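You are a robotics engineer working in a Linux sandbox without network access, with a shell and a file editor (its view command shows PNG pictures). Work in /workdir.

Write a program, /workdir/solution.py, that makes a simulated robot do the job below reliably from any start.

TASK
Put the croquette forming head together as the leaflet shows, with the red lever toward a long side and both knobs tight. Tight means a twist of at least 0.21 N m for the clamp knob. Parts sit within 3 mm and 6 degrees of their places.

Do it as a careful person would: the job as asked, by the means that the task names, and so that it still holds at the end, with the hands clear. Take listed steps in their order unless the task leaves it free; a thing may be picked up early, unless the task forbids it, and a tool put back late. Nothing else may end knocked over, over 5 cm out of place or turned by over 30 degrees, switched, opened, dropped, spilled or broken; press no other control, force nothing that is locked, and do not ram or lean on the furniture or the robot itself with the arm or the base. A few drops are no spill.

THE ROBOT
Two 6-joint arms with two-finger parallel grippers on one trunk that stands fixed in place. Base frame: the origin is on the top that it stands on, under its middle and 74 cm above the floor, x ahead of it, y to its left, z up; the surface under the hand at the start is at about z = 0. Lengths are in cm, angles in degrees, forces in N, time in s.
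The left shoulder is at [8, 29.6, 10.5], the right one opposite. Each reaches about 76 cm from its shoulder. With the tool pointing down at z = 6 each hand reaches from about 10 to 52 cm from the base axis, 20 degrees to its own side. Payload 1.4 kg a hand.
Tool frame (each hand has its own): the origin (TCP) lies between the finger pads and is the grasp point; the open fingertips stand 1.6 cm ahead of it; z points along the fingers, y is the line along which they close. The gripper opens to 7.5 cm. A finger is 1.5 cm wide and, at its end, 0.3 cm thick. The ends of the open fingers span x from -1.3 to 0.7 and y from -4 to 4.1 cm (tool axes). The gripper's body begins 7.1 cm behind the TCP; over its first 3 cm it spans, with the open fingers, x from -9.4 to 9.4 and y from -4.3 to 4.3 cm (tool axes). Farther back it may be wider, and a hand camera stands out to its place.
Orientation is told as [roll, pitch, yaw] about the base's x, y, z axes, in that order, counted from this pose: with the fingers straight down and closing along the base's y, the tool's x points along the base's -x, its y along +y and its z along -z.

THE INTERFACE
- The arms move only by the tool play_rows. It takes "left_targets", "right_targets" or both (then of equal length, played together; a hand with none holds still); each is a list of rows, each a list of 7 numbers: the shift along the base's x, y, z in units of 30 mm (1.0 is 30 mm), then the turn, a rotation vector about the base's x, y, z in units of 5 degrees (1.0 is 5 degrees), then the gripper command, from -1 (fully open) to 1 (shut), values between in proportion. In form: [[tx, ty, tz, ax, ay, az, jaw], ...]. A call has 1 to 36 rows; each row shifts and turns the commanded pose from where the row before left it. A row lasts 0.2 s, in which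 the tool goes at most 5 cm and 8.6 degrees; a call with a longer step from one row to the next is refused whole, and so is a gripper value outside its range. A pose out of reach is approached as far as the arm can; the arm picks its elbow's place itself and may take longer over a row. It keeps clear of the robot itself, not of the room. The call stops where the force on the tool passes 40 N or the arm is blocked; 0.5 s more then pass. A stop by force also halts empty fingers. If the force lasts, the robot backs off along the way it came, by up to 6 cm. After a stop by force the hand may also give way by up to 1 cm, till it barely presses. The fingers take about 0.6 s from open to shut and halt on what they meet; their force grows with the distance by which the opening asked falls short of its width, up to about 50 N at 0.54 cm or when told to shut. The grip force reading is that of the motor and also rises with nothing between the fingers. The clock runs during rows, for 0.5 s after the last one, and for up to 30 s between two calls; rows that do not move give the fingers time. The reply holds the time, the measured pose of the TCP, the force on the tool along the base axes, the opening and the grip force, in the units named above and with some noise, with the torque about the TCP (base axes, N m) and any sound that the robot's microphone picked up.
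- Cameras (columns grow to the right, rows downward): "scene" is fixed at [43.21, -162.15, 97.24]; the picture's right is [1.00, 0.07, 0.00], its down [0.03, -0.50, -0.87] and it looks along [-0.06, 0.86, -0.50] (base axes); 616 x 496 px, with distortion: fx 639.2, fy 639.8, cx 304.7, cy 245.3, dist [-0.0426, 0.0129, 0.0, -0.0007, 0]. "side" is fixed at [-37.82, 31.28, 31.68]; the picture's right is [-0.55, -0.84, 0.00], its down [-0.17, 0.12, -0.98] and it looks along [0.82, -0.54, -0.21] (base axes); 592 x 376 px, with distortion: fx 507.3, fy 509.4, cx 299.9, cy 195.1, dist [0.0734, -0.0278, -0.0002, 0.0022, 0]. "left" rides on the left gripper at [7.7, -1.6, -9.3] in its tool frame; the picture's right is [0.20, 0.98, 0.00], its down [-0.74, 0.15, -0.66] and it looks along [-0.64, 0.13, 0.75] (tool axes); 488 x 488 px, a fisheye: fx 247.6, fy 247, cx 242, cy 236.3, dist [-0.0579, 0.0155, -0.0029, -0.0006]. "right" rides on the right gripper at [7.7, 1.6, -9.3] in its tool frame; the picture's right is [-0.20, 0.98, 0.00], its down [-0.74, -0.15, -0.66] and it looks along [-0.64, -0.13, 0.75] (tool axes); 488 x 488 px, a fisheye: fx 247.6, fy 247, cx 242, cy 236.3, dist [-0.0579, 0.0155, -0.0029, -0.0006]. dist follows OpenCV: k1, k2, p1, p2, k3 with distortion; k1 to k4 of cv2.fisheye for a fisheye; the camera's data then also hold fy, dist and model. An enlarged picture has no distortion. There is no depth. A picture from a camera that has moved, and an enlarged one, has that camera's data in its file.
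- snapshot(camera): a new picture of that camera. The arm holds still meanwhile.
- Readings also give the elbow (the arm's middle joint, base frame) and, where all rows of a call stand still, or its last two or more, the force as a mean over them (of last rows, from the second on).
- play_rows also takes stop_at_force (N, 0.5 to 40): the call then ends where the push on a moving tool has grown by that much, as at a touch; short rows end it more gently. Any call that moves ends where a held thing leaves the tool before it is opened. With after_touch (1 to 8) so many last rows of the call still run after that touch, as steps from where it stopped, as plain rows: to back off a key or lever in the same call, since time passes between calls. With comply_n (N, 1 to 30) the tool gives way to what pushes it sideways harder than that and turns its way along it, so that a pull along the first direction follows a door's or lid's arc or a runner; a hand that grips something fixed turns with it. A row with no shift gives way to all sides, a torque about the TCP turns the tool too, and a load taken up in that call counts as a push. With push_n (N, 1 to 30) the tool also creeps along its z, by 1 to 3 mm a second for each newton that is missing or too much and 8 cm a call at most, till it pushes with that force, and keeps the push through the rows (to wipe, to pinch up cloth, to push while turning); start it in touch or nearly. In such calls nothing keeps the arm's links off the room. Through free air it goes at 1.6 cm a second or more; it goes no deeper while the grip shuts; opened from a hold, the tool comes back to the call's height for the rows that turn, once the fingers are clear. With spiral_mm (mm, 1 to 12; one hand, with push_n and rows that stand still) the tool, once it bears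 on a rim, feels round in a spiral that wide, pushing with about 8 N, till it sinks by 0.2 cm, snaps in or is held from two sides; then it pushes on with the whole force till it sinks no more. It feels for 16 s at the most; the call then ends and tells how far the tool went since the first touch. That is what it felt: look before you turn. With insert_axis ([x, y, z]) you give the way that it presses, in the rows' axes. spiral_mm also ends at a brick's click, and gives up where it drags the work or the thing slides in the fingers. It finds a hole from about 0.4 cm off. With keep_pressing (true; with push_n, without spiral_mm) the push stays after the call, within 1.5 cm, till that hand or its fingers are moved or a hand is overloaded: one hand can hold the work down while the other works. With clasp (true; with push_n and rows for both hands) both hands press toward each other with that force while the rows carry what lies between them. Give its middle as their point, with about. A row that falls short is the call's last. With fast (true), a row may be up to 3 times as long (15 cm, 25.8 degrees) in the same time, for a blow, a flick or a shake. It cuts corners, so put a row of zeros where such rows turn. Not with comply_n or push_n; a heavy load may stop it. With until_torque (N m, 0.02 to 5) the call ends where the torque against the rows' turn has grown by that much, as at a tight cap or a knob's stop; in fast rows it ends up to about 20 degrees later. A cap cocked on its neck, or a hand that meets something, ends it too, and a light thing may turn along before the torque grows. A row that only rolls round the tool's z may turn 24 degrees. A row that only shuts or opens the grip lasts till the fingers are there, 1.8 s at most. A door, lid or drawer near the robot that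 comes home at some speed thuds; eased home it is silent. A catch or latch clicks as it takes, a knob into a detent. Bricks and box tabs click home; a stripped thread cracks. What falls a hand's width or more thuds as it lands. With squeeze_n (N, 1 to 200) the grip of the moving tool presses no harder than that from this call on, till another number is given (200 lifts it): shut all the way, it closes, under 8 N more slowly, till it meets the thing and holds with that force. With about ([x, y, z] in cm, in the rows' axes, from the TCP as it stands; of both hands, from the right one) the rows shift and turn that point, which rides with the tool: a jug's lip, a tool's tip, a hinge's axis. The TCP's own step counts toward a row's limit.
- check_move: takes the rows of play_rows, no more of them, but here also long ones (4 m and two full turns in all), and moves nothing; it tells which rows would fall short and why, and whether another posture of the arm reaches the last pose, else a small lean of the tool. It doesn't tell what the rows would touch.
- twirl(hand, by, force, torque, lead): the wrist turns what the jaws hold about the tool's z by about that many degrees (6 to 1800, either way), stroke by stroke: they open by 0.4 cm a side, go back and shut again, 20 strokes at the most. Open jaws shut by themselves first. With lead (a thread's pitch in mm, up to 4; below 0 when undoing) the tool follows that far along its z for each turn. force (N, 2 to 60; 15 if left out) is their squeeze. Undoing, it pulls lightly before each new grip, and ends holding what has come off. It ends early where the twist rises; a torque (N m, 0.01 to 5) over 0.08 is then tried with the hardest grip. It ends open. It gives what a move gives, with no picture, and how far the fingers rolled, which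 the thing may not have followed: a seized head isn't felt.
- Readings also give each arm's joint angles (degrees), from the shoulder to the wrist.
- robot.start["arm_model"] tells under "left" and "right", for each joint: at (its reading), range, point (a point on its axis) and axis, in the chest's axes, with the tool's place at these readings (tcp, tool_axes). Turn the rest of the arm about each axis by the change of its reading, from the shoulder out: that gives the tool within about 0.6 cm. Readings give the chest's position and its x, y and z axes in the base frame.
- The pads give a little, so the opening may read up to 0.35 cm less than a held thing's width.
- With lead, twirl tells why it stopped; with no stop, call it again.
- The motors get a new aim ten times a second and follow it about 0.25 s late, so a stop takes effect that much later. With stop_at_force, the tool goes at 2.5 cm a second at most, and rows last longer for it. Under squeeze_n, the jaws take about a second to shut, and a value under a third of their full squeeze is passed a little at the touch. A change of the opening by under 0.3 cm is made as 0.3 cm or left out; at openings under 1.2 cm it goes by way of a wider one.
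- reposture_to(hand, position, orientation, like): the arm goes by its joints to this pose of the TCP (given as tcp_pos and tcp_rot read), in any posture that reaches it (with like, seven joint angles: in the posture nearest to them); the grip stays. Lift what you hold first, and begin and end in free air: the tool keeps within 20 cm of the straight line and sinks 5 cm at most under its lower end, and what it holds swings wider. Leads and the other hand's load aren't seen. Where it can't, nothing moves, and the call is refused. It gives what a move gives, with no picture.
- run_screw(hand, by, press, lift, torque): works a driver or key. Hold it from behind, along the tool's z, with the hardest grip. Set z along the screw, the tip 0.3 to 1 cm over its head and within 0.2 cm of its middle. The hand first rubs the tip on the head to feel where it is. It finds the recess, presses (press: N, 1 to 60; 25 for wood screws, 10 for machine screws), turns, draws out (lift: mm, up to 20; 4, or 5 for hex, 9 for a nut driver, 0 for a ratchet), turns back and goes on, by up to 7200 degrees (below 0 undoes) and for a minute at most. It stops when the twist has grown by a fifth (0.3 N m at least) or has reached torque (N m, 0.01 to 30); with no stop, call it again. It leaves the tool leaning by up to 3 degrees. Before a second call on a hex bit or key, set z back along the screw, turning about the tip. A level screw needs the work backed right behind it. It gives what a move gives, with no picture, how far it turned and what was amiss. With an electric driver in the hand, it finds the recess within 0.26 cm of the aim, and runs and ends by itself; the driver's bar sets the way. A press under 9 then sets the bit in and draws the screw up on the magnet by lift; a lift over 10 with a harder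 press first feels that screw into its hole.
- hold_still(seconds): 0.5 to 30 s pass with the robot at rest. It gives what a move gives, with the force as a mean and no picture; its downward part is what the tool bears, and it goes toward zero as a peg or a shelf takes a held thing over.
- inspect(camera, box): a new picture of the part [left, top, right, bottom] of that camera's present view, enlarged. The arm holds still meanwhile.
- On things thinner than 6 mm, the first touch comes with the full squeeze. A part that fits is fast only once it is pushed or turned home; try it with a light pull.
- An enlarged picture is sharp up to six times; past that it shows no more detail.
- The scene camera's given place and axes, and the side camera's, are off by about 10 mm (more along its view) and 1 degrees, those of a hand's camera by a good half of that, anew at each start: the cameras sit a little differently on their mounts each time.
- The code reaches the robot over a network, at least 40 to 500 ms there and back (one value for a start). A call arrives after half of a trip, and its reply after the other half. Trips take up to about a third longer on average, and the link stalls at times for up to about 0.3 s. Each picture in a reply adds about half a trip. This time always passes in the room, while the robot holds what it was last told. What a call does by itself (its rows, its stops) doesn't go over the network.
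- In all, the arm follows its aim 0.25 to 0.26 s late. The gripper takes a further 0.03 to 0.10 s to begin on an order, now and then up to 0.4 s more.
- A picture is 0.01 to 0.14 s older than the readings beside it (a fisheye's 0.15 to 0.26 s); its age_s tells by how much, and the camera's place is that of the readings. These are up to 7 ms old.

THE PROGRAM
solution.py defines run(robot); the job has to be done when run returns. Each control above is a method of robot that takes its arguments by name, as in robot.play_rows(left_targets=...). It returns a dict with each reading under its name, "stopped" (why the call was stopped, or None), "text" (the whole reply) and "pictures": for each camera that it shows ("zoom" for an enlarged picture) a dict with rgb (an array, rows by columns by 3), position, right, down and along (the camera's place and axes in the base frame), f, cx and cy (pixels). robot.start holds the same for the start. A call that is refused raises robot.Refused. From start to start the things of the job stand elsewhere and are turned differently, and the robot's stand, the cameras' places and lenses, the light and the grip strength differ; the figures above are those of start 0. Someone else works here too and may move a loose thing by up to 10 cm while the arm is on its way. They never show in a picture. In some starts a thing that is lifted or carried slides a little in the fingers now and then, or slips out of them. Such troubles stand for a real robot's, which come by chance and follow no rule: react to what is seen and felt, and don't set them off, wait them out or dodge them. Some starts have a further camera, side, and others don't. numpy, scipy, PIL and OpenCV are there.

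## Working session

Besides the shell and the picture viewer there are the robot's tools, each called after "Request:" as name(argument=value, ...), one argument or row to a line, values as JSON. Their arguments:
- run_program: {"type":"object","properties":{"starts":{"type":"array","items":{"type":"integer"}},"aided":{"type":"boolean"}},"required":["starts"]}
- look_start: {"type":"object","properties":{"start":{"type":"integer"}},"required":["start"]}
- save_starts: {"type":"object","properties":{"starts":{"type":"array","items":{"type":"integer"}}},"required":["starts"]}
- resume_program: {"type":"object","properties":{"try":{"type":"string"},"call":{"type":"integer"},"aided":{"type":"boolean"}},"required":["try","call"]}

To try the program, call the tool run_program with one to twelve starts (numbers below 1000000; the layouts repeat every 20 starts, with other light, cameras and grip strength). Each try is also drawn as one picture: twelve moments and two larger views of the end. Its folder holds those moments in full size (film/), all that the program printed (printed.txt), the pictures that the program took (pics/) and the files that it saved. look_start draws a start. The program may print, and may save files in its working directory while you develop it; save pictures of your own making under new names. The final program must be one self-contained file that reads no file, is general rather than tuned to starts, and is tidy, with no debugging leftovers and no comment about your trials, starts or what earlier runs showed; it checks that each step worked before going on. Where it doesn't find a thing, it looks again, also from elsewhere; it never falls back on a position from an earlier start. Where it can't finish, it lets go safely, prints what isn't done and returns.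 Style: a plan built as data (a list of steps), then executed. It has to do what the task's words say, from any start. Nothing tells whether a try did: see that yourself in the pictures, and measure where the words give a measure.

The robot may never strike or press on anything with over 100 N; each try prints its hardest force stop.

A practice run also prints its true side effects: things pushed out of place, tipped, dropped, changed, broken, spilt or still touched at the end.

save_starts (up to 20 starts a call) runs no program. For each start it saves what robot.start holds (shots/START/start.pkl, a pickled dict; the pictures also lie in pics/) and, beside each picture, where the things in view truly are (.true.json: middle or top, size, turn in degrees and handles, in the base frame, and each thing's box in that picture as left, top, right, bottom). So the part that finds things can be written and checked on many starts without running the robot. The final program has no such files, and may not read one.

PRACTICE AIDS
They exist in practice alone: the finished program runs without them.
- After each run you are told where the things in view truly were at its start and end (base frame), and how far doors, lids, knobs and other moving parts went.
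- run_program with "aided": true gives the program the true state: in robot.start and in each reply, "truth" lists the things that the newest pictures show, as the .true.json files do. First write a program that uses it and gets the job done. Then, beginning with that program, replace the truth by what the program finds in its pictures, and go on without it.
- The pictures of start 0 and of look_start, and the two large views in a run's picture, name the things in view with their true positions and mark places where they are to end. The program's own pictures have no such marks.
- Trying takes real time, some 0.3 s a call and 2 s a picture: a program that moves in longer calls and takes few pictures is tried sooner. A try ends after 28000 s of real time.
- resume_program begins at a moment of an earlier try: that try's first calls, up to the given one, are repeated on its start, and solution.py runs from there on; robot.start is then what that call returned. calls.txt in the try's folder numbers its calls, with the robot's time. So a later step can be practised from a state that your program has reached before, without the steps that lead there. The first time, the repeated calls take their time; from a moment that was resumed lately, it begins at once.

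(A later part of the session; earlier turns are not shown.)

```bash
cd /workdir && cat src/grasp.py src/plan.py src/scout.py
```

```text
# ---------------------------------------------------------------- choosing grasps

# ways: where the fingertips go and how the hand is turned (part frame); twins: turns that leave the part alike;
# rise: how far above its grasp the hand is clear of the part; leans: how the fingers may lean against the part's axis;
# safe_lean: beyond it the fingers tend to ride off the part; askew: by how many degrees it may tilt as it is put down.
LEANS = (0, 7, 14, 20, 26, 32, 38, 42, 45, 47, 49, 51, -12, -24)
Grip = namedtuple("Grip", "ways width twins rise leans safe_lean askew", defaults=[LEANS, 180, 0])
ALL_ROUND = range(0, 360, 5)
GRIPS = {
    "jaw": Grip([((PEG[0], PEG[1], 1.6), yaw) for yaw in range(0, 360, 15)], 1.2, [0], 2.3),
    "ring": Grip([((*polar(3.47, a), 0.03), a + side) for a in range(-45, 226, 15) for side in (90, -90)], 4.2, [0], 1.6, safe_lean=20),
    "bridge": Grip([((0, 0, 0.12), 0)], 5.5, [0, 180], 1.8),
    "sleeve": Grip([((0, 0, 1.7), 0)], 1.8, ALL_ROUND, 2.4),
    "knob": Grip([((0, 0, 0.6), 0), ((0, 0, 1.15), 0)], 2.9, ALL_ROUND, 2.2),
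    "nozzle": Grip([((0, 0, 1.8), 0)], 4.0, ALL_ROUND, 2.5),
    "tube": Grip([((0, 0, 3.3), 0)], 2.4, ALL_ROUND, 2.1),
}
# Good for moving a part nearer, but not firm enough for fitting it.
SPARE_GRIPS = {"ring": [Grip([((0, -LEVER, 1.0), yaw) for yaw in range(0, 360, 15)], 1.8, [0], 3.2)]}
# For parts that have fallen over; a hand that leans by RIGHTING_LEAN against one clears the table before and after.
RIGHTING_LEAN, LAID_ASKEW = -43, 20
SIDE_LEANS = (-90, 90, -70, 110, -60, 60, 57, 55, 125, 135, -46, RIGHTING_LEAN, -41, -131, -135)
SIDE_GRIPS = {kind: Grip([((0, 0, z), 180) for z in heights], GRIPS[kind].width, range(0, 360, 15), 3.0, SIDE_LEANS, askew=6)
              for kind, heights in (("sleeve", [2.0]), ("knob", [0.95, 0.35]), ("nozzle", [1.8]), ("tube", [3.2, 2.95]))}
GRIP_POINT = np.array([-0.1, 0.0, FINGER_TIP])
STEEPEST_FITTING = 26
PICK_GAP, RELEASE_GAP = 1.7, 0.8
BAD_GRASP = np.array([0.2, 0.2, 0.2, 0.8])
ROLLS = (0, 14, -14, 22, -22)
EASY_GRASP, DETOUR_COST = 3.0, 1.5
Grasp = namedtuple("Grasp", "cost part grip hand target")
NO_GRASP = Grasp(np.inf, None, None, None, None)


def hand_on(way, lean):
    """The tool's pose in the part's frame."""
    point, yaw = way
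    slope = np.sin(np.radians(lean))
    return tool_pose(np.add(point, (*polar(0.5 * slope, yaw), 0.45 * abs(slope))), yaw, lean) @ pose(p=-GRIP_POINT)


def awkwardness(arm, relief, T, opening, rise, sway=0.0):
    """A cost for having the hand at T and up to rise above it; infinite where it cannot be."""
    top = T if arm.margin(T) <= 1.5 else arm.above(T, rise, sway)
    margin = min(arm.margin(T), arm.margin(top))
    if margin <= 1.5:
        return np.inf
    points = hand_points(round(opening, 1))
    points = apply(T, points) + (0.15 - 0.09 * (np.linalg.norm(points, axis=1) - 3.5).clip(0))[:, None] * UP
    if relief.clearance(points, 0.25) < 0:
        return np.inf
    tight = sum(cost for room, cost in ((0.5, 1.0), (1.0, 0.5), (1.75, 0.25)) if relief.clearance(points, room) < 0)
    strain = 0.08 * max(0, 12 - margin) + 0.15 * max(arm.stretch(T), arm.stretch(top) - 4)
    return tight + strain + 0.3 * arm.joints(T)[5] ** 2 + 3 * abs(T[2, 1])


def screened(arm, relief, T, part):
    """The share of the part that other things hide from the camera when the hand is at T."""
    points = part.shape.points
    P = np.linspace(apply(part.T, points[::len(points) // 16]), apply(T, arm.mount[:3, 3]), 25)[1:].reshape(-1, 3)
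    return (P[:, 2] < relief.under(P, 0.0)).reshape(24, -1).any(0).mean()


def crowding(bench, part, T):
    """A cost for how near the part, if put at T, would come to those that still lie about."""
    here = apply(T, part.shape.points[::10])[:, None, :2]
    gaps = [np.linalg.norm(here - p.points()[::10, :2], axis=2).min() for p in bench.parts if p.seat is None and p is not part]
    return sum(np.interp(room, (1.0, 2.5, 5.0), (6.0, 1.0, 0.0)) for room in gaps)


def pick_cost(arm, bench, relief, part, grip, T):
    if any(np.allclose(T, bad, rtol=0, atol=BAD_GRASP) for bad in bench.bad_grasps):
        return np.inf
    cost = awkwardness(arm, relief, T, grip.width + PICK_GAP, grip.rise, 0.5)
    return cost + 4 * screened(arm, relief, raised(T, grip.rise), part) ** 2 if cost < np.inf else cost


def rolled(hand, roll):
    """The hand tipped sideways about its fingertips."""
    tips = pose(p=apply(hand, GRIP_POINT))
    return tips @ pose(turn(np.radians(roll) * unit(cross(hand[:3, 1], UP)))) @ inv(tips) @ hand


def best_grasp(arm, bench, parts, grip, targets, rise, steepest=180, roll=0):
    """The easiest way to take one of the parts to one of the target poses."""
    best, reliefs = NO_GRASP, [bench.relief(part) for part in parts]
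    there = reliefs[0] if len(parts) == 1 else bench.relief()
    crowded = np.array([crowding(bench, parts[0], T) for T in targets], float)
    tilt = 90 * (1 - round(parts[0].T[2, 2]))
    for lean, way in product(grip.leans, grip.ways):
        slant = 0.03 * abs(abs(lean) - tilt) + 5 * (abs(lean) > grip.safe_lean)
        if slant >= best.cost or abs(lean) > steepest:
            continue
        turned, puts = ([flat(0, 0, twin) @ hand_on(way, lean - less) for twin in grip.twins]
                        for less in (0, np.sign(lean) * grip.askew))
        cost, part, G = min(((slant + pick_cost(arm, bench, relief, part, grip, part.T @ rolled(G, roll)), part, G)
                             for part, relief in zip(parts, reliefs) for G in turned), key=lambda pick: pick[0])
        for (target, extra), put in product(zip(targets, crowded - crowded.min(initial=np.inf)), puts):
            if cost + extra < best.cost:
                total = cost + extra + awkwardness(arm, there, target @ put, grip.width + RELEASE_GAP, rise)
                if total < best.cost:
                    best = Grasp(total, part, grip, rolled(G, roll), target @ put @ inv(G))
    return best


def nearer_grasp(arm, bench, parts):
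    """A way to move one of the parts to a free spot; the hand tips sideways only if it must."""
    best, kind = NO_GRASP, parts[0].kind
    for roll, grip, part in product(ROLLS, [GRIPS[kind], *SPARE_GRIPS.get(kind, [])], parts):
        if best.cost > EASY_GRASP:
            grasp = best_grasp(arm, bench, [part], grip, free_spots(arm, bench, part), grip.rise, roll=roll)
            best = min(best, grasp, key=lambda g: g.cost)
    return best


def righting_grasp(arm, bench, part):
    """A way to stand a fallen part up, or else to lay it where that can be done."""
    grip, relief, lying = SIDE_GRIPS[part.kind], bench.relief(part), free_spots(arm, bench, part, LYING[part.kind])
    hand = hand_on(grip.ways[0], RIGHTING_LEAN)
    handy = [T for T in lying if awkwardness(arm, relief, T @ hand, grip.width + PICK_GAP, grip.rise) < 1.0]
    grasp = best_grasp(arm, bench, [part], grip, free_spots(arm, bench, part), grip.rise)
    if grasp.cost < 2 * EASY_GRASP:
        return grasp
    for spots, askew in product((handy, lying), (grip.askew, LAID_ASKEW)):
        grasp = best_grasp(arm, bench, [part], grip._replace(askew=askew), spots, grip.rise)
        if grasp is not NO_GRASP:
            break
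    return grasp


def choose_grasp(arm, bench, parts, targets, rise):
    """The grasp to go on with, and whether it takes a part to a target or only to a better place."""
    standing = [part for part in parts if not has_fallen(part.T)]
    if not standing:
        return righting_grasp(arm, bench, parts[0]), False
    direct = best_grasp(arm, bench, standing, GRIPS[parts[0].kind], targets, rise, STEEPEST_FITTING)
    detour = nearer_grasp(arm, bench, standing) if direct.cost > EASY_GRASP else NO_GRASP
    return (detour, False) if detour.cost + DETOUR_COST < direct.cost else (direct, True)


def free_spots(arm, bench, part, tilt=0):
    """Poses on empty table, amid the places where parts have lain and within easy reach."""
    relief, spots = bench.relief(part), []
    known = cv2.convexHull(np.vstack(bench.used).astype(np.float32))
    headings = (0, 110, 180, 250) if tilt else range(0, PERIODS.get(part.kind, 45), 45)
    for radius, azimuth, heading in product((28, 34, 40), range(-20, 80, 8), headings):
        x, y = arm.chain.base[:2] + polar(radius, azimuth)
        T = resting(part.kind, x, y, heading + (azimuth if tilt else 0), tilt)
        if cv2.pointPolygonTest(known, (x, y), True) > 3 and relief.under(apply(T, part.shape.points[::6]), 2.5).max() < 0.05:
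            spots.append(T)
    return spots


STROKE_STEP, KNOB_OPENING = 10, 4.6


def best_stroke(arm, bench, knob):
    """Poses of the hand about the knob's foot, in clockwise order, for the longest stroke that the arm can make."""
    foot, relief, best = pose(p=knob.T[:3, 3]), bench.relief(knob), []
    azimuth, _ = arm.polar(knob.middle())
    for lean in (0, 7, 14, 20, 26, 32):
        hands = [hand_on(((0, 0, 0.7), azimuth + a), lean) for a in range(90, -91, -STROKE_STEP)]
        runs = groupby(hands, lambda hand: np.isfinite(awkwardness(arm, relief, raised(foot @ hand, -0.8), KNOB_OPENING, 1.5)))
        longest = max((list(run) for possible, run in runs if possible), key=len, default=[])
        if len(longest) > len(best) + 2:
            best = longest
    if len(best) < 5:
        raise Trouble("the hand cannot turn the knob")
    return best


# ---------------------------------------------------------------- the plan

# seats: where the part may end (plate frame); onto: the parts that guide it; depth: how far it goes down on them;
# bias: how far to one side it starts, to keep off its neighbours.
Fitting = namedtuple("Fitting", "name kind seats onto depth bias", defaults=[(0, 0, 0)])
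Screwing = namedtuple("Screwing", "name seat")
JAW_BIASES = [(0, 0, 0)] + [(0.03, 0.06, 0)] * 4 + [(0.07, 0.015, 0)]
JAW_LEVEL = PLATE_TOP + JAW_TOP
BRIDGE_LEVEL = PLATE_TOP + SLEEVE_TOP
KNOB_LEVEL = BRIDGE_LEVEL + BRIDGE_TOP
THREAD_LEVEL = KNOB_LEVEL + 0.78
NOZZLE_LEVEL = KNOB_LEVEL - SPIGOT
STUDS = (("first", -STUD_X), ("second", STUD_X))
PLAN = [
    *(Fitting(f"jaw {k + 1} on its pin", "jaw", [flat(0, 0, 60 * k, PLATE_TOP)], "plate", JAW_TOP, bias)
      for k, bias in enumerate(JAW_BIASES)),
    Fitting("drive ring over the pegs", "ring", [flat(0, 0, yaw, JAW_LEVEL) for yaw in (0, 180)], "jaw", 1.6),
    *(Fitting(f"{which} sleeve on its stud", "sleeve", [flat(x, 0, 0, PLATE_TOP)], "plate", STUD_TOP - PLATE_TOP) for which, x in STUDS),
    Fitting("bridge on the studs", "bridge", [flat(0, 0, 0, BRIDGE_LEVEL)], "plate", STUD_TOP - BRIDGE_LEVEL),
    *(step for which, x in STUDS for step in (
        Fitting(f"{which} knob on its stud", "knob", [flat(x, 0, 0, THREAD_LEVEL)], "plate", STUD_TOP - THREAD_LEVEL),
        Screwing(f"{which} knob screwed tight", flat(x, 0, 0, KNOB_LEVEL)))),
    Fitting("nozzle in the bridge", "nozzle", [flat(0, 0, 0, NOZZLE_LEVEL)], "bridge", SPIGOT),
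    Fitting("filling tube in the nozzle", "tube", [flat(0, 0, 0, NOZZLE_LEVEL + NOZZLE_TOP - SHANK)], "nozzle", SHANK),
]


# ---------------------------------------------------------------- getting to know the table

# Stations are (azimuth, radius, height, lean) about the arm's base; plate looks are (lean, sideways lean, spin).
FINGER_LOOKS = [(6.0, (15, 24, 13, -20)), (4.0, (-20, 24, 13, -15))]
NEAR_LOOKS = [(-20, 24, 13, -15), (15, 24, 13, -15), (48, 24, 13, -15), (74, 24, 13, -15),
              (68, 36, 12, 0), (42, 36, 12, 0), (15, 36, 12, 0), (-15, 36, 12, 0)]
FAR_LOOKS = [(-28, 45, 12, 10), (-8, 51, 12, 20), (8, 54, 13, 25), (22, 50, 13, 20), (46, 46, 12, 10), (70, 45, 12, 10)]
PLATE_LOOKS = [(0, 0, 0), (30, 0, 0), (10, 20, -90), (10, 20, -50), (10, -20, 90), (10, -20, 50), (-15, 0, 0), (15, 0, 20)]
LOOKING_OPENING = 0.6
# The support that a part needs from the pictures while there are more to take, and once there are none.
CERTAIN, LIKELY = 0.54, 0.43


class Scout:
    """Looks over the table with the empty hand and keeps the map up to date."""

    def __init__(self, arm, bench):
        self.arm, self.bench, self.rounds = arm, bench, 0

    def go(self, T, opening=LOOKING_OPENING):
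        self.arm.travel(self.arm.within_reach(T), self.bench.skyline(), opening)

    def looks(self, stations):
        """Pictures from those stations that can be reached; each new round of looking shifts them a little."""
        views, shift = [], (0, 6, -6)[self.rounds % 3]
        for azimuth, radius, height, lean in stations:
            with suppress(Unreachable, Halted):
                self.go(self.arm.station(azimuth + shift, radius, height, lean, spin=3 * shift))
                views.append(self.arm.look())
        return views

    def sight_fingers(self):
        """Where the fingers are as seen from their camera."""
        arm, fits, given = self.arm, [], inv(self.arm.given_mount)
        for opening, station in FINGER_LOOKS:
            self.go(arm.station(*station), opening)
            view = arm.look((124, 170, 364, 410))
            view.hidden, bodies = [], [(finger_outline(view.opening), np.eye(4))]
            start, _ = best_shift(view, bodies, given, lattice((1.2, 0.15), (1.2, 0.15), (1.2, 0.3), None, None, None), blur=4)
            fits.append(fit_edges(view, bodies, start, [0.6, 0.6, 0.6, 0.01, 0.01, 0.01], reach=14, prior=given))
        return [fit for fit in fits if fit.share > 0.55]

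    def calibrate(self, views, fingers, plate):
        """Look at the plate from many sides to learn the arm's errors; gives the plate's pose."""
        arm, bodies, views = self.arm, [(SHAPES["plate"], np.eye(4))], list(views)
        azimuth, _ = arm.polar(plate[:3, 3])
        for lean, side, spin in PLATE_LOOKS:
            aimed = pose(about_z(azimuth) @ turn([np.radians(side), 0, 0]), plate[:3, 3]) @ tool_pose((0, 0, 2), 0, lean)
            with suppress(Unreachable, Halted):
                self.go(aimed @ pose(about_z(-spin), (0, 0, -10.5)))
                views.append(arm.look_at(apply(plate, SHAPES["plate"].points)))
        for span in (2.4, 0.6):
            sightings, grid = [], lattice((span, 0.3), (span, 0.3), None, None, None, (span / 25, 0.03))
            for view in views:
                X, _ = best_shift(view, bodies, inv(arm.place_camera(view).T) @ plate, grid, blur=4)
                fit = fit_edges(view, bodies, fit_edges(view, bodies, X, UNCALIBRATED, reach=16).X, UNCALIBRATED, reach=6)
                if fit.share > 0.48 and fit.count >= 500:
                    sightings.append((view.joints, fit))
            if len(sightings) < 4:
                raise Trouble("the base plate could not be measured")
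            plate = arm.calibrate(sightings, fingers, plate)
        return plate

    def survey(self):
        """Calibrate the arm and draw the first map."""
        arm, bench = self.arm, self.bench
        try:
            fingers = self.sight_fingers()
            views = self.looks(NEAR_LOOKS)
            plate = spot_plate(views)
            if plate is None:
                raise Trouble("the base plate was not found")
            bench.add("plate", self.calibrate(views, fingers, plate))
            views = [arm.place_camera(view) for view in views]
            bench.fixtures.append((SHAPES["leaflet"], find_leaflet(views, arm.chain.base)))
            bench.detect(views + self.looks(FAR_LOOKS), LIKELY, fallen_too=False)
        finally:
            self.rounds += 1

    def search(self, point):
        """Look the table over around a point, and farther off for as long as parts are missing."""
        arm, bench = self.arm, self.bench
        azimuth, radius = arm.polar(point)
        radius = np.clip(radius, 20, 52)
        lean = np.interp(radius, (20, 36, 52), (-15, 0, 25))
        near = [(azimuth + np.degrees(side / radius), min(radius + out, 54), 11, lean) for side, out in ((0, 4), (9, -3), (-9, -3))]
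        self.rounds += 1
        seen = []
        for stations in (near, NEAR_LOOKS[:4], NEAR_LOOKS[4:], FAR_LOOKS):
            views = self.looks(stations)
            bench.review(views)
            seen += views
            bench.detect(seen, LIKELY if stations is FAR_LOOKS else CERTAIN, fallen_too=True)
            if not bench.missing():
                return

    def find_plate_again(self):
        """Look for the plate around its last place, and farther off if it is not there."""
        bench = self.bench
        azimuth, radius = self.arm.polar(bench.plate.middle())
        for stations in ([(azimuth + side, radius - 2, 13, 5) for side in (-10, 10)], NEAR_LOOKS):
            T = spot_plate(self.looks(stations), [bench.plate.T], [(p.shape, p.seat) for p in bench.fitted()])
            if T is not None:
                bench.put_plate(min((T, T @ flat(0, 0, 180)), key=lambda U: abs(wrap(yaw_of(U) - yaw_of(bench.plate.T)))))
                return
        raise Trouble("the base plate was not found")
```

```bash
cd /workdir && cat src/see.py src/find.py
```

```text
# ---------------------------------------------------------------- pictures and edge fitting

class View:
    """A picture with its lens; T is where its camera is believed to be."""

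    def __init__(self, picture):
        self.rgb = np.ascontiguousarray(picture["rgb"])
        self.f, self.cx, self.cy = picture["f"], picture["cx"], picture["cy"]
        self.fy = picture.get("fy", self.f)
        self.fisheye = picture["dist"] if picture.get("model") == "fisheye" else None
        axes = np.array([picture["right"], picture["down"], picture["along"]]).T
        self.read = pose(nearest_rotation(axes), picture["position"])
        self.T = self.read
        self.image = cv2.GaussianBlur(((self.rgb.astype(np.float32) + 8) / 128) ** GAMMA, (0, 0), 0.7)
        self.hidden, self.field = [], (None, None)

    def project(self, P):
        """Pixels of points given in the camera's frame."""
        x, y, z = P[..., 0], P[..., 1], P[..., 2]
        if self.fisheye is None:
            s = 1 / np.maximum(z, 1e-3)
        else:
            r = np.hypot(x, y) + 1e-9
            a = np.arctan2(r, z)
            b, k = np.minimum(a, 1.3) ** 2, self.fisheye
            s = a * (1 + b * (k[0] + b * (k[1] + b * (k[2] + b * k[3])))) / r
        return np.stack([self.cx + self.f * s * x, self.cy + self.fy * s * y], -1)

    def shows(self, uv, rim=4):
        h, w = self.rgb.shape[:2]
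        ok = (uv[..., 0] > rim) & (uv[..., 1] > rim) & (uv[..., 0] < w - 1 - rim) & (uv[..., 1] < h - 1 - rim)
        if self.fisheye is not None:
            ok &= np.hypot(uv[..., 0] - self.cx, uv[..., 1] - self.cy) < 1.04 * self.f - rim
        return ok

    def clear(self, P, grow=0.12):
        """Which points (camera frame) are in the picture and not behind what the hand brings along."""
        ok = self.shows(self.project(P)) & (P[:, 2] > 0)
        for shape, B in self.hidden:
            back = inv(B)
            ok[ok] = ~shape.blocks(apply(back, P[ok]), back[:3, 3], grow)
        return ok

    def directions(self, blur):
        if self.field[0] != blur:
            self.field = blur, edge_directions(self.image, blur)
        return self.field[1]

    def sample(self, uv, image=None):
        uv = uv.astype(np.float32)
        return cv2.remap(self.image if image is None else image, uv[..., 0], uv[..., 1],
                         cv2.INTER_LINEAR, borderMode=cv2.BORDER_REPLICATE)


class Edges:
    """The edge points that bodies [(shape, pose in the frame X)] show, X being given in the camera's frame."""

    def __init__(self, view, bodies, X, others=(), most=700):
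        P, T = [], []
        for k, (shape, B) in enumerate(bodies):
            p, t = shape.edges(inv(X @ B)[:3, 3])
            P.append(apply(B, p))
            T.append(t @ B[:3, :3].T)
        P, T = np.vstack(P), np.vstack(T)
        index = np.nonzero(view.shows(view.project(apply(X, P))))[0]
        index = index[::1 + len(index) // (6 * most)]
        index = index[view.clear(apply(X, P[index]))]
        berth = 0.12 if view.fisheye is None else 0.4
        blockers = [(s, X @ B, -0.035) for s, B in bodies] + [(s, B, berth) for s, B in others]
        for shape, B, grow in blockers:
            back = inv(B)
            index = index[~shape.blocks(apply(back @ X, P[index]), back[:3, 3], grow)]
        if len(index) > most:
            index = index[np.linspace(0, len(index) - 1, most).astype(int)]
        self.view, self.P, self.T = view, P[index], T[index]

    def seen(self, X):
        """Pixels, unit normals, and the normal shift per nudge of X."""
        P, T = apply(X, self.P), self.T @ X[:3, :3].T
        uv = self.view.project(P)
        along = unit(self.view.project(P + 0.01 * T) - uv)
        normal = np.c_[-along[:, 1], along[:, 0]]
        m = unit(np.cross(P, T))
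        gain = ((self.view.project(P + 0.01 * m) - uv) * normal).sum(1) / 0.01
        m = (m * gain[:, None]) @ X[:3, :3]
        return uv, normal, np.c_[m, np.cross(self.P, m)]

    def keep_off(self, X, rivals):
        """Leave out the points beside which one of the rival edges (pixels, normals) runs the same way."""
        (uv, normal, _), (rival_uv, rival_normal, _) = self.seen(X), rivals
        near = np.linalg.norm(uv[:, None] - rival_uv, axis=2) < 18
        alone = ~(near & (np.abs(normal @ rival_normal.T) > 0.93)).any(1)
        self.P, self.T = self.P[alone], self.T[alone]

    def peaks(self, uv, normal, reach):
        """Offsets (pixels) and weights of the edges found along each normal."""
        line = uv[:, None] + np.arange(-reach - 2, reach + 3)[None, :, None] * normal[:, None]
        along = np.c_[normal[:, 1], -normal[:, 0]][:, None]
        rows = [self.view.sample(line + s * along) for s in (-1.5, 0, 1.5)]
        mean = sum(rows) / 3
        g = np.linalg.norm(mean[:, 2:] - mean[:, :-2], axis=2) / 2
        a, b, c = g[:, :-2], g[:, 1:-1], g[:, 2:]
        offset = np.arange(-reach, reach + 1) + np.clip(0.5 * (a - c) / np.minimum(a - 2 * b + c, -1e-9), -0.5, 0.5)
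        sideways = np.linalg.norm(rows[2] - rows[0], axis=2)[:, 2:-2] / 3
        strength = np.maximum(b - sideways, 0) * ((b >= a) & (b > c)) / mean[:, 2:-2].mean(2) ** (1 - 0.5 / GAMMA)
        strength *= 64 / GAMMA
        return offset, strength ** 2 / (strength ** 2 + EDGE_LEVEL ** 2)


GAMMA = 2.0
EDGE_LEVEL = 5.0
Fit = namedtuple("Fit", "X info share count")


def fit_edges(view, bodies, X, spread, others=(), reach=10, prior=None, rivals=None):
    """Refine the pose X (in the camera's frame); spread is the prior's standard deviation per nudge."""
    prior = X if prior is None else prior
    spread = np.asarray(spread, float)
    stiff = np.diag(1 / spread ** 2) if spread.ndim == 1 else np.linalg.inv(spread)
    info, share, count = np.zeros((6, 6)), 0.0, 0
    widths = [w for w in (reach / 2.0, reach / 4.0) if w > 1.6] + [1.5, 1.0]
    for stage, width in enumerate(widths):
        if stage in (0, len(widths) - 2):
            edges = Edges(view, bodies, X, others)
            if rivals:
                edges.keep_off(X, rivals)
        count = len(edges.P)
        if count < 12:
            return Fit(X, np.zeros((6, 6)), 0.0, count)
        uv, normal, J = edges.seen(X)
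        offset, strength = edges.peaks(uv, normal, int(2.5 * width + 2))
        d, pull = np.zeros(6), gap(X, prior)
        for _ in range(6):
            miss = offset - (J @ d)[:, None]
            w = strength * np.exp(-0.5 * (miss / width) ** 2)
            w /= w.sum(1, keepdims=True) + 0.15
            weight = w.sum(1)
            info = (J.T * weight) @ J / (EDGE_NOISE * width) ** 2
            d = np.linalg.solve(info + stiff, J.T @ (w * offset).sum(1) / (EDGE_NOISE * width) ** 2 + stiff @ pull)
        X, share = nudge(X, d), weight.mean()
    return Fit(X, info, share, count)


EDGE_NOISE = 2.0


def best_shift(view, bodies, X, grid, others=(), blur=2.0):
    """Of the poses nudge(X, d) for d in grid, the one whose edges agree best with the picture."""
    edges = Edges(view, bodies, X, others, most=260)
    if len(edges.P) < 12:
        return X, 0.0
    field = view.directions(blur)
    uv, normal, _ = edges.seen(X)
    kind = direction_index(normal)
    P = edges.P + grid[:, None, :3] + np.cross(grid[:, None, 3:], edges.P)
    at = np.round(view.project(apply(X, P))).astype(int)
    h, w = field.shape[1:]
    score = field[kind, np.clip(at[..., 1], 0, h - 1), np.clip(at[..., 0], 0, w - 1)].mean(1)
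    return nudge(X, grid[np.argmax(score)]), float(score.max()) / 255


def direction_index(normal):
    return np.round(np.arctan2(normal[:, 1], normal[:, 0]) / np.pi * 8).astype(int) % 8


def edge_directions(image, blur):
    """For eight directions, how much each pixel lies on an edge with that normal (0 to 255)."""
    image = 128 * image ** (0.5 / GAMMA)
    gx, gy = cv2.Sobel(image, cv2.CV_32F, 1, 0, scale=0.125), cv2.Sobel(image, cv2.CV_32F, 0, 1, scale=0.125)
    xx, xy, yy = (cv2.GaussianBlur((a * b).sum(2), (0, 0), 0.8) for a, b in ((gx, gx), (gx, gy), (gy, gy)))
    power = cv2.magnitude(xx - yy, 2 * xy) + 1e-6
    level, cosine, sine = 255 * power / (power + EDGE_LEVEL ** 2), (xx - yy) / power, 2 * xy / power
    layers, size = np.zeros((8, *level.shape), np.uint8), 2 * int(blur / 2) + 1
    for layer, angle in zip(layers, range(0, 360, 45)):
        x, y = map(float, polar(1, angle))
        along = cv2.dilate(level * np.maximum(x * cosine + y * sine, 0) ** 2, np.ones((size, size)))
        layer[1:-1, 1:-1] = cv2.GaussianBlur(along, (0, 0), blur / 2)[1:-1, 1:-1]
    return layers


def lattice(*spans):
    """All nudges on a grid; each span is (half width, step) or None."""
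    axes = [np.arange(-round(s[0] / s[1]), round(s[0] / s[1]) + 1) * s[1] if s else [0.0] for s in spans]
    return np.stack(np.meshgrid(*axes, indexing="ij"), -1).reshape(-1, 6)


# ---------------------------------------------------------------- finding things on the table

FACES = {"plate": PLATE_TOP, "ring": RING_TOP, "bridge": BRIDGE_TOP, "jaw": JAW_TOP,
         "nozzle": NOZZLE_TOP, "sleeve": SLEEVE_TOP, "knob": KNOB_TOP, "tube": TUBE_TOP}
PERIODS = {"plate": 180, "ring": 360, "bridge": 180, "jaw": 360}
# The parts that can fall over, by how many degrees they lean on their sides, and those that differ end from end.
LYING = {"sleeve": 90, "knob": 90, "nozzle": 90, "tube": 82.7}
TWO_ENDED = ("knob", "nozzle", "tube")
# How far off a pose may be (cm and radians) before it is fitted.
UNCALIBRATED = np.array([1.5, 1.5, 1.5, 0.08, 0.08, 0.1])
CALIBRATED = np.array([0.5, 0.5, 0.25, 0.012, 0.012, 0.05])
RESTING = np.array([0.6, 0.6, 0.2, 0.008, 0.008, 0.1])


def middle_of(kind):
    """The middle of a part's main body, in its own frame."""
    return np.array([3.5, 0.9, 0.0]) if kind == "jaw" else FACES[kind] / 2 * UP * (kind in LYING)


def has_fallen(T):
    return T[2, 2] < 0.5


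def tilts_of(kind):
    """The ways in which a part can rest, as degrees of tilt."""
    return [0] + [LYING.get(kind)] * (kind in LYING) + [180] * (kind in TWO_ENDED)


def heading_of(T):
    return np.degrees(np.arctan2(T[1, 2], T[0, 2])) if has_fallen(T) else yaw_of(T)


def about_middle(kind, T):
    """A part as a body in a level frame at its middle, and that frame's pose."""
    middle = pose(about_z(heading_of(T)), apply(T, middle_of(kind)))
    return [(SHAPES[kind], inv(middle) @ T)], middle


def resting(kind, x, y, heading, tilt=0):
    """The pose of a part that rests on the table with its middle at x, y."""
    if not tilt:
        return flat(x, y, heading) @ pose(p=-middle_of(kind) * (1, 1, 0))
    T = flat(x, y, heading) @ pose(turn([0, np.radians(tilt), 0])) @ pose(p=-middle_of(kind))
    return raised(T, -apply(T, SHAPES[kind].points)[:, 2].min())


def laid_flat(kind, T):
    tilt = min(tilts_of(kind), key=lambda tilt: abs(np.cos(np.radians(tilt)) - T[2, 2]))
    return resting(kind, *apply(T, middle_of(kind))[:2], heading_of(T), tilt)


def overturned(kind, T):
    """The pose of a round part that has been turned end over end where it is."""
    return laid_flat(kind, T @ pose(DOWN_AXES, 2 * middle_of(kind)))


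def plan_of(kind, tilt):
    """The edges by which a resting part is known from above: their points, their tangents and their height."""
    shape, T, lying = SHAPES[kind], resting(kind, 0, 0, 0, tilt), 0 < tilt < 180
    points, tangents = shape.edges(np.array([-100.0, 0, 0])) if lying else (shape.points, shape.tangents)
    level = apply(T, middle_of(kind))[2] if lying else FACES[kind]
    chosen = np.nonzero(np.abs(apply(T, points)[:, 2] - level) < (0.4 if lying else 0.09))[0]
    chosen = chosen[np.linspace(0, len(chosen) - 1, 90 if lying or kind in PERIODS else 48).astype(int)]
    return apply(T, points[chosen]), tangents[chosen] @ T[:3, :3].T, level


class Overhead:
    """A picture redrawn as the level z would look from straight above."""

    def __init__(self, view, z=1.4, centre=None, half=36.0, cell=0.15, steepest=66):
        self.view, self.z, self.cell, self.eye = view, z, cell, view.T[:3, 3]
        self.corner = (self.eye[:2] if centre is None else centre[:2]) - half
        self.n = 4 * int(half / cell / 2)
        P = self.places(np.stack(np.meshgrid(np.arange(self.n), np.arange(self.n)), -1))
        seen = apply(inv(view.T), P)
        uv = view.project(seen)
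        self.image = view.sample(uv)
        clear = view.clear(seen[2::4, 2::4].reshape(-1, 3), 0.2).reshape(self.n // 4, -1)
        self.valid = cv2.resize(clear.astype(np.float32), None, fx=4, fy=4) > 0.9
        self.valid &= unit(self.eye - P)[..., 2] > np.cos(np.radians(steepest))
        self.fields = {}

    def places(self, cells):
        return np.concatenate([self.corner + self.cell * cells, np.full(cells.shape[:-1] + (1,), self.z)], -1)

    def field(self, blur, stride):
        if (blur, stride) not in self.fields:
            self.fields[blur, stride] = (edge_directions(self.image, blur) * self.valid)[:, ::stride, ::stride]
        return self.fields[blur, stride]

    def matches(self, kind, most, tilt=0, slack=0.0, least=0.3):
        """The likeliest poses of a part that rests on the table, as (score, pose)."""
        points, tangents, level = plan_of(kind, tilt)
        scale = (self.eye[2] - self.z) / (self.eye[2] - level)
        stride = 2 if kind in PERIODS else 1
        field = self.field(2 * stride + round(slack / self.cell), stride)
        yaws = np.arange(0, 360, 7.5) if 0 < tilt < 180 or kind == "jaw" else np.arange(0, PERIODS.get(kind, 1), 4)
        pad, n = int(12 * scale / self.cell / stride), field.shape[1]
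        field = np.pad(field, ((0, 0), (pad, pad), (pad, pad))).astype(np.uint16)
        best, best_yaw = np.zeros((n, n), np.uint16), np.zeros((n, n))
        for yaw in yaws:
            R = about_z(yaw)
            at = np.round(points @ R.T * scale / self.cell / stride).astype(int) + pad
            normal = tangents @ (about_z(90) @ R).T
            total = np.zeros_like(best)
            for k, (x, y, _) in zip(direction_index(normal), at):
                total += field[k, y:y + n, x:x + n]
            best_yaw[total > best] = yaw
            best = np.maximum(best, total)
        best = best / (255 * len(points))
        found = []
        while len(found) < most and best.max() > least:
            y, x = np.unravel_index(best.argmax(), best.shape)
            p = self.eye + (self.places(stride * np.array([x, y])) - self.eye) / scale
            found.append((float(best[y, x]), resting(kind, p[0], p[1], best_yaw[y, x], tilt)))
            cv2.circle(best, (int(x), int(y)), int(1.2 / self.cell / stride), 0, -1)
        return found


def fit_part(view, kind, T, spread=RESTING, others=(), reach=6):
    """Refine a part's pose T (base frame) in one picture."""
    bodies, middle = about_middle(kind, T)
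    eye = inv(view.T)
    fit = fit_edges(view, bodies, eye @ middle, spread, [(s, eye @ B) for s, B in others], reach)
    return fit._replace(X=view.T @ fit.X @ bodies[0][1])


def seek_part(view, kind, T, others, span):
    """Fit a loose part that is expected within span (cm) of the pose T."""
    bodies, middle = about_middle(kind, T)
    fit = seek(view, bodies, middle, CALIBRATED, others, span)
    return fit._replace(X=fit.X @ bodies[0][1])


def seek(view, bodies, T, spread, others, span=1.0, swing=0.06):
    """Fit bodies that are expected within span (cm) and swing (radians) of the pose T (base frame)."""
    eye = inv(view.T)
    others = [(shape, eye @ B) for shape, B in others]
    across = (span, min(span / 10, 0.1))
    grid = lattice(across, across, None, None, None, (swing, 0.02) if swing else None)
    start, _ = best_shift(view, bodies, eye @ T, grid, others, blur=4)
    fit = fit_edges(view, bodies, start, spread, others, reach=10, prior=eye @ T)
    return fit._replace(X=view.T @ fit.X)


def spot_plate(views, guesses=(), load=()):
    """The pose of the plate, which may bear a load [(shape, seat)], or None if the pictures do not show it."""
    fits = []
    for view in views:
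        for T in [*guesses, *(T for _, T in Overhead(view).matches("plate", 2, slack=0.8))]:
            for reach in (14, 6):
                fit = fit_part(view, "plate", T, UNCALIBRATED, [(shape, T @ seat) for shape, seat in load], reach)
                T = fit.X
            fits.append(fit)
    best = max(fits, key=lambda fit: fit.share * min(1.0, fit.count / 500), default=None)
    return laid_flat("plate", best.X) if best and best.share > 0.42 else None


def vote(views, shape, poses, blur):
    """How well the shape's edges agree with all the pictures, for each of the poses."""
    pick = np.linspace(0, len(shape.points) - 1, 110).astype(int)
    ends = np.r_[shape.points[pick], shape.points[pick] + 0.2 * shape.tangents[pick]]
    scores = np.zeros(len(poses))
    for view in views:
        X = inv(view.T) @ poses
        uv = view.project((ends @ X[:, :3, :3].transpose(0, 2, 1) + X[:, None, :3, 3]).astype(np.float32))
        uv, ahead = uv[:, :len(pick)], uv[:, len(pick):]
        kind = (direction_index((ahead - uv).reshape(-1, 2)).reshape(len(poses), -1) + 4) % 8
        field = view.directions(blur)
        x, y = np.clip(uv + 0.5, 0, len(field[0]) - 1).astype(int).transpose(2, 0, 1)
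        scores += ((field[kind, y, x] - field.mean(0, np.float32)[y, x]) * view.shows(uv, 12)).mean(1)
    return scores


def find_leaflet(views, base):
    """The pose of the leaflet, which stands facing the arm's base."""
    shape, rough = SHAPES["leaflet"], []
    offsets = np.array([flat(x, y) for x in np.arange(-36, 37, 2.0) for y in np.arange(36, 76, 1.5)])
    for yaw in np.arange(-110, 11, 3.0):
        poses = flat(base[0], base[1], yaw) @ offsets
        scores = vote(views, shape, poses, 8)
        rough.append((scores.max(), poses[scores.argmax()]))
    around = np.array([flat(d[0], d[1], d[5]) for d in lattice((2.4, 0.4), (1.6, 0.4), None, None, None, (3, 0.75))])
    poses = np.vstack([T @ around for _, T in sorted(rough, key=lambda r: -r[0])[:5]])
    return poses[vote(views, shape, poses, 3).argmax()]
```

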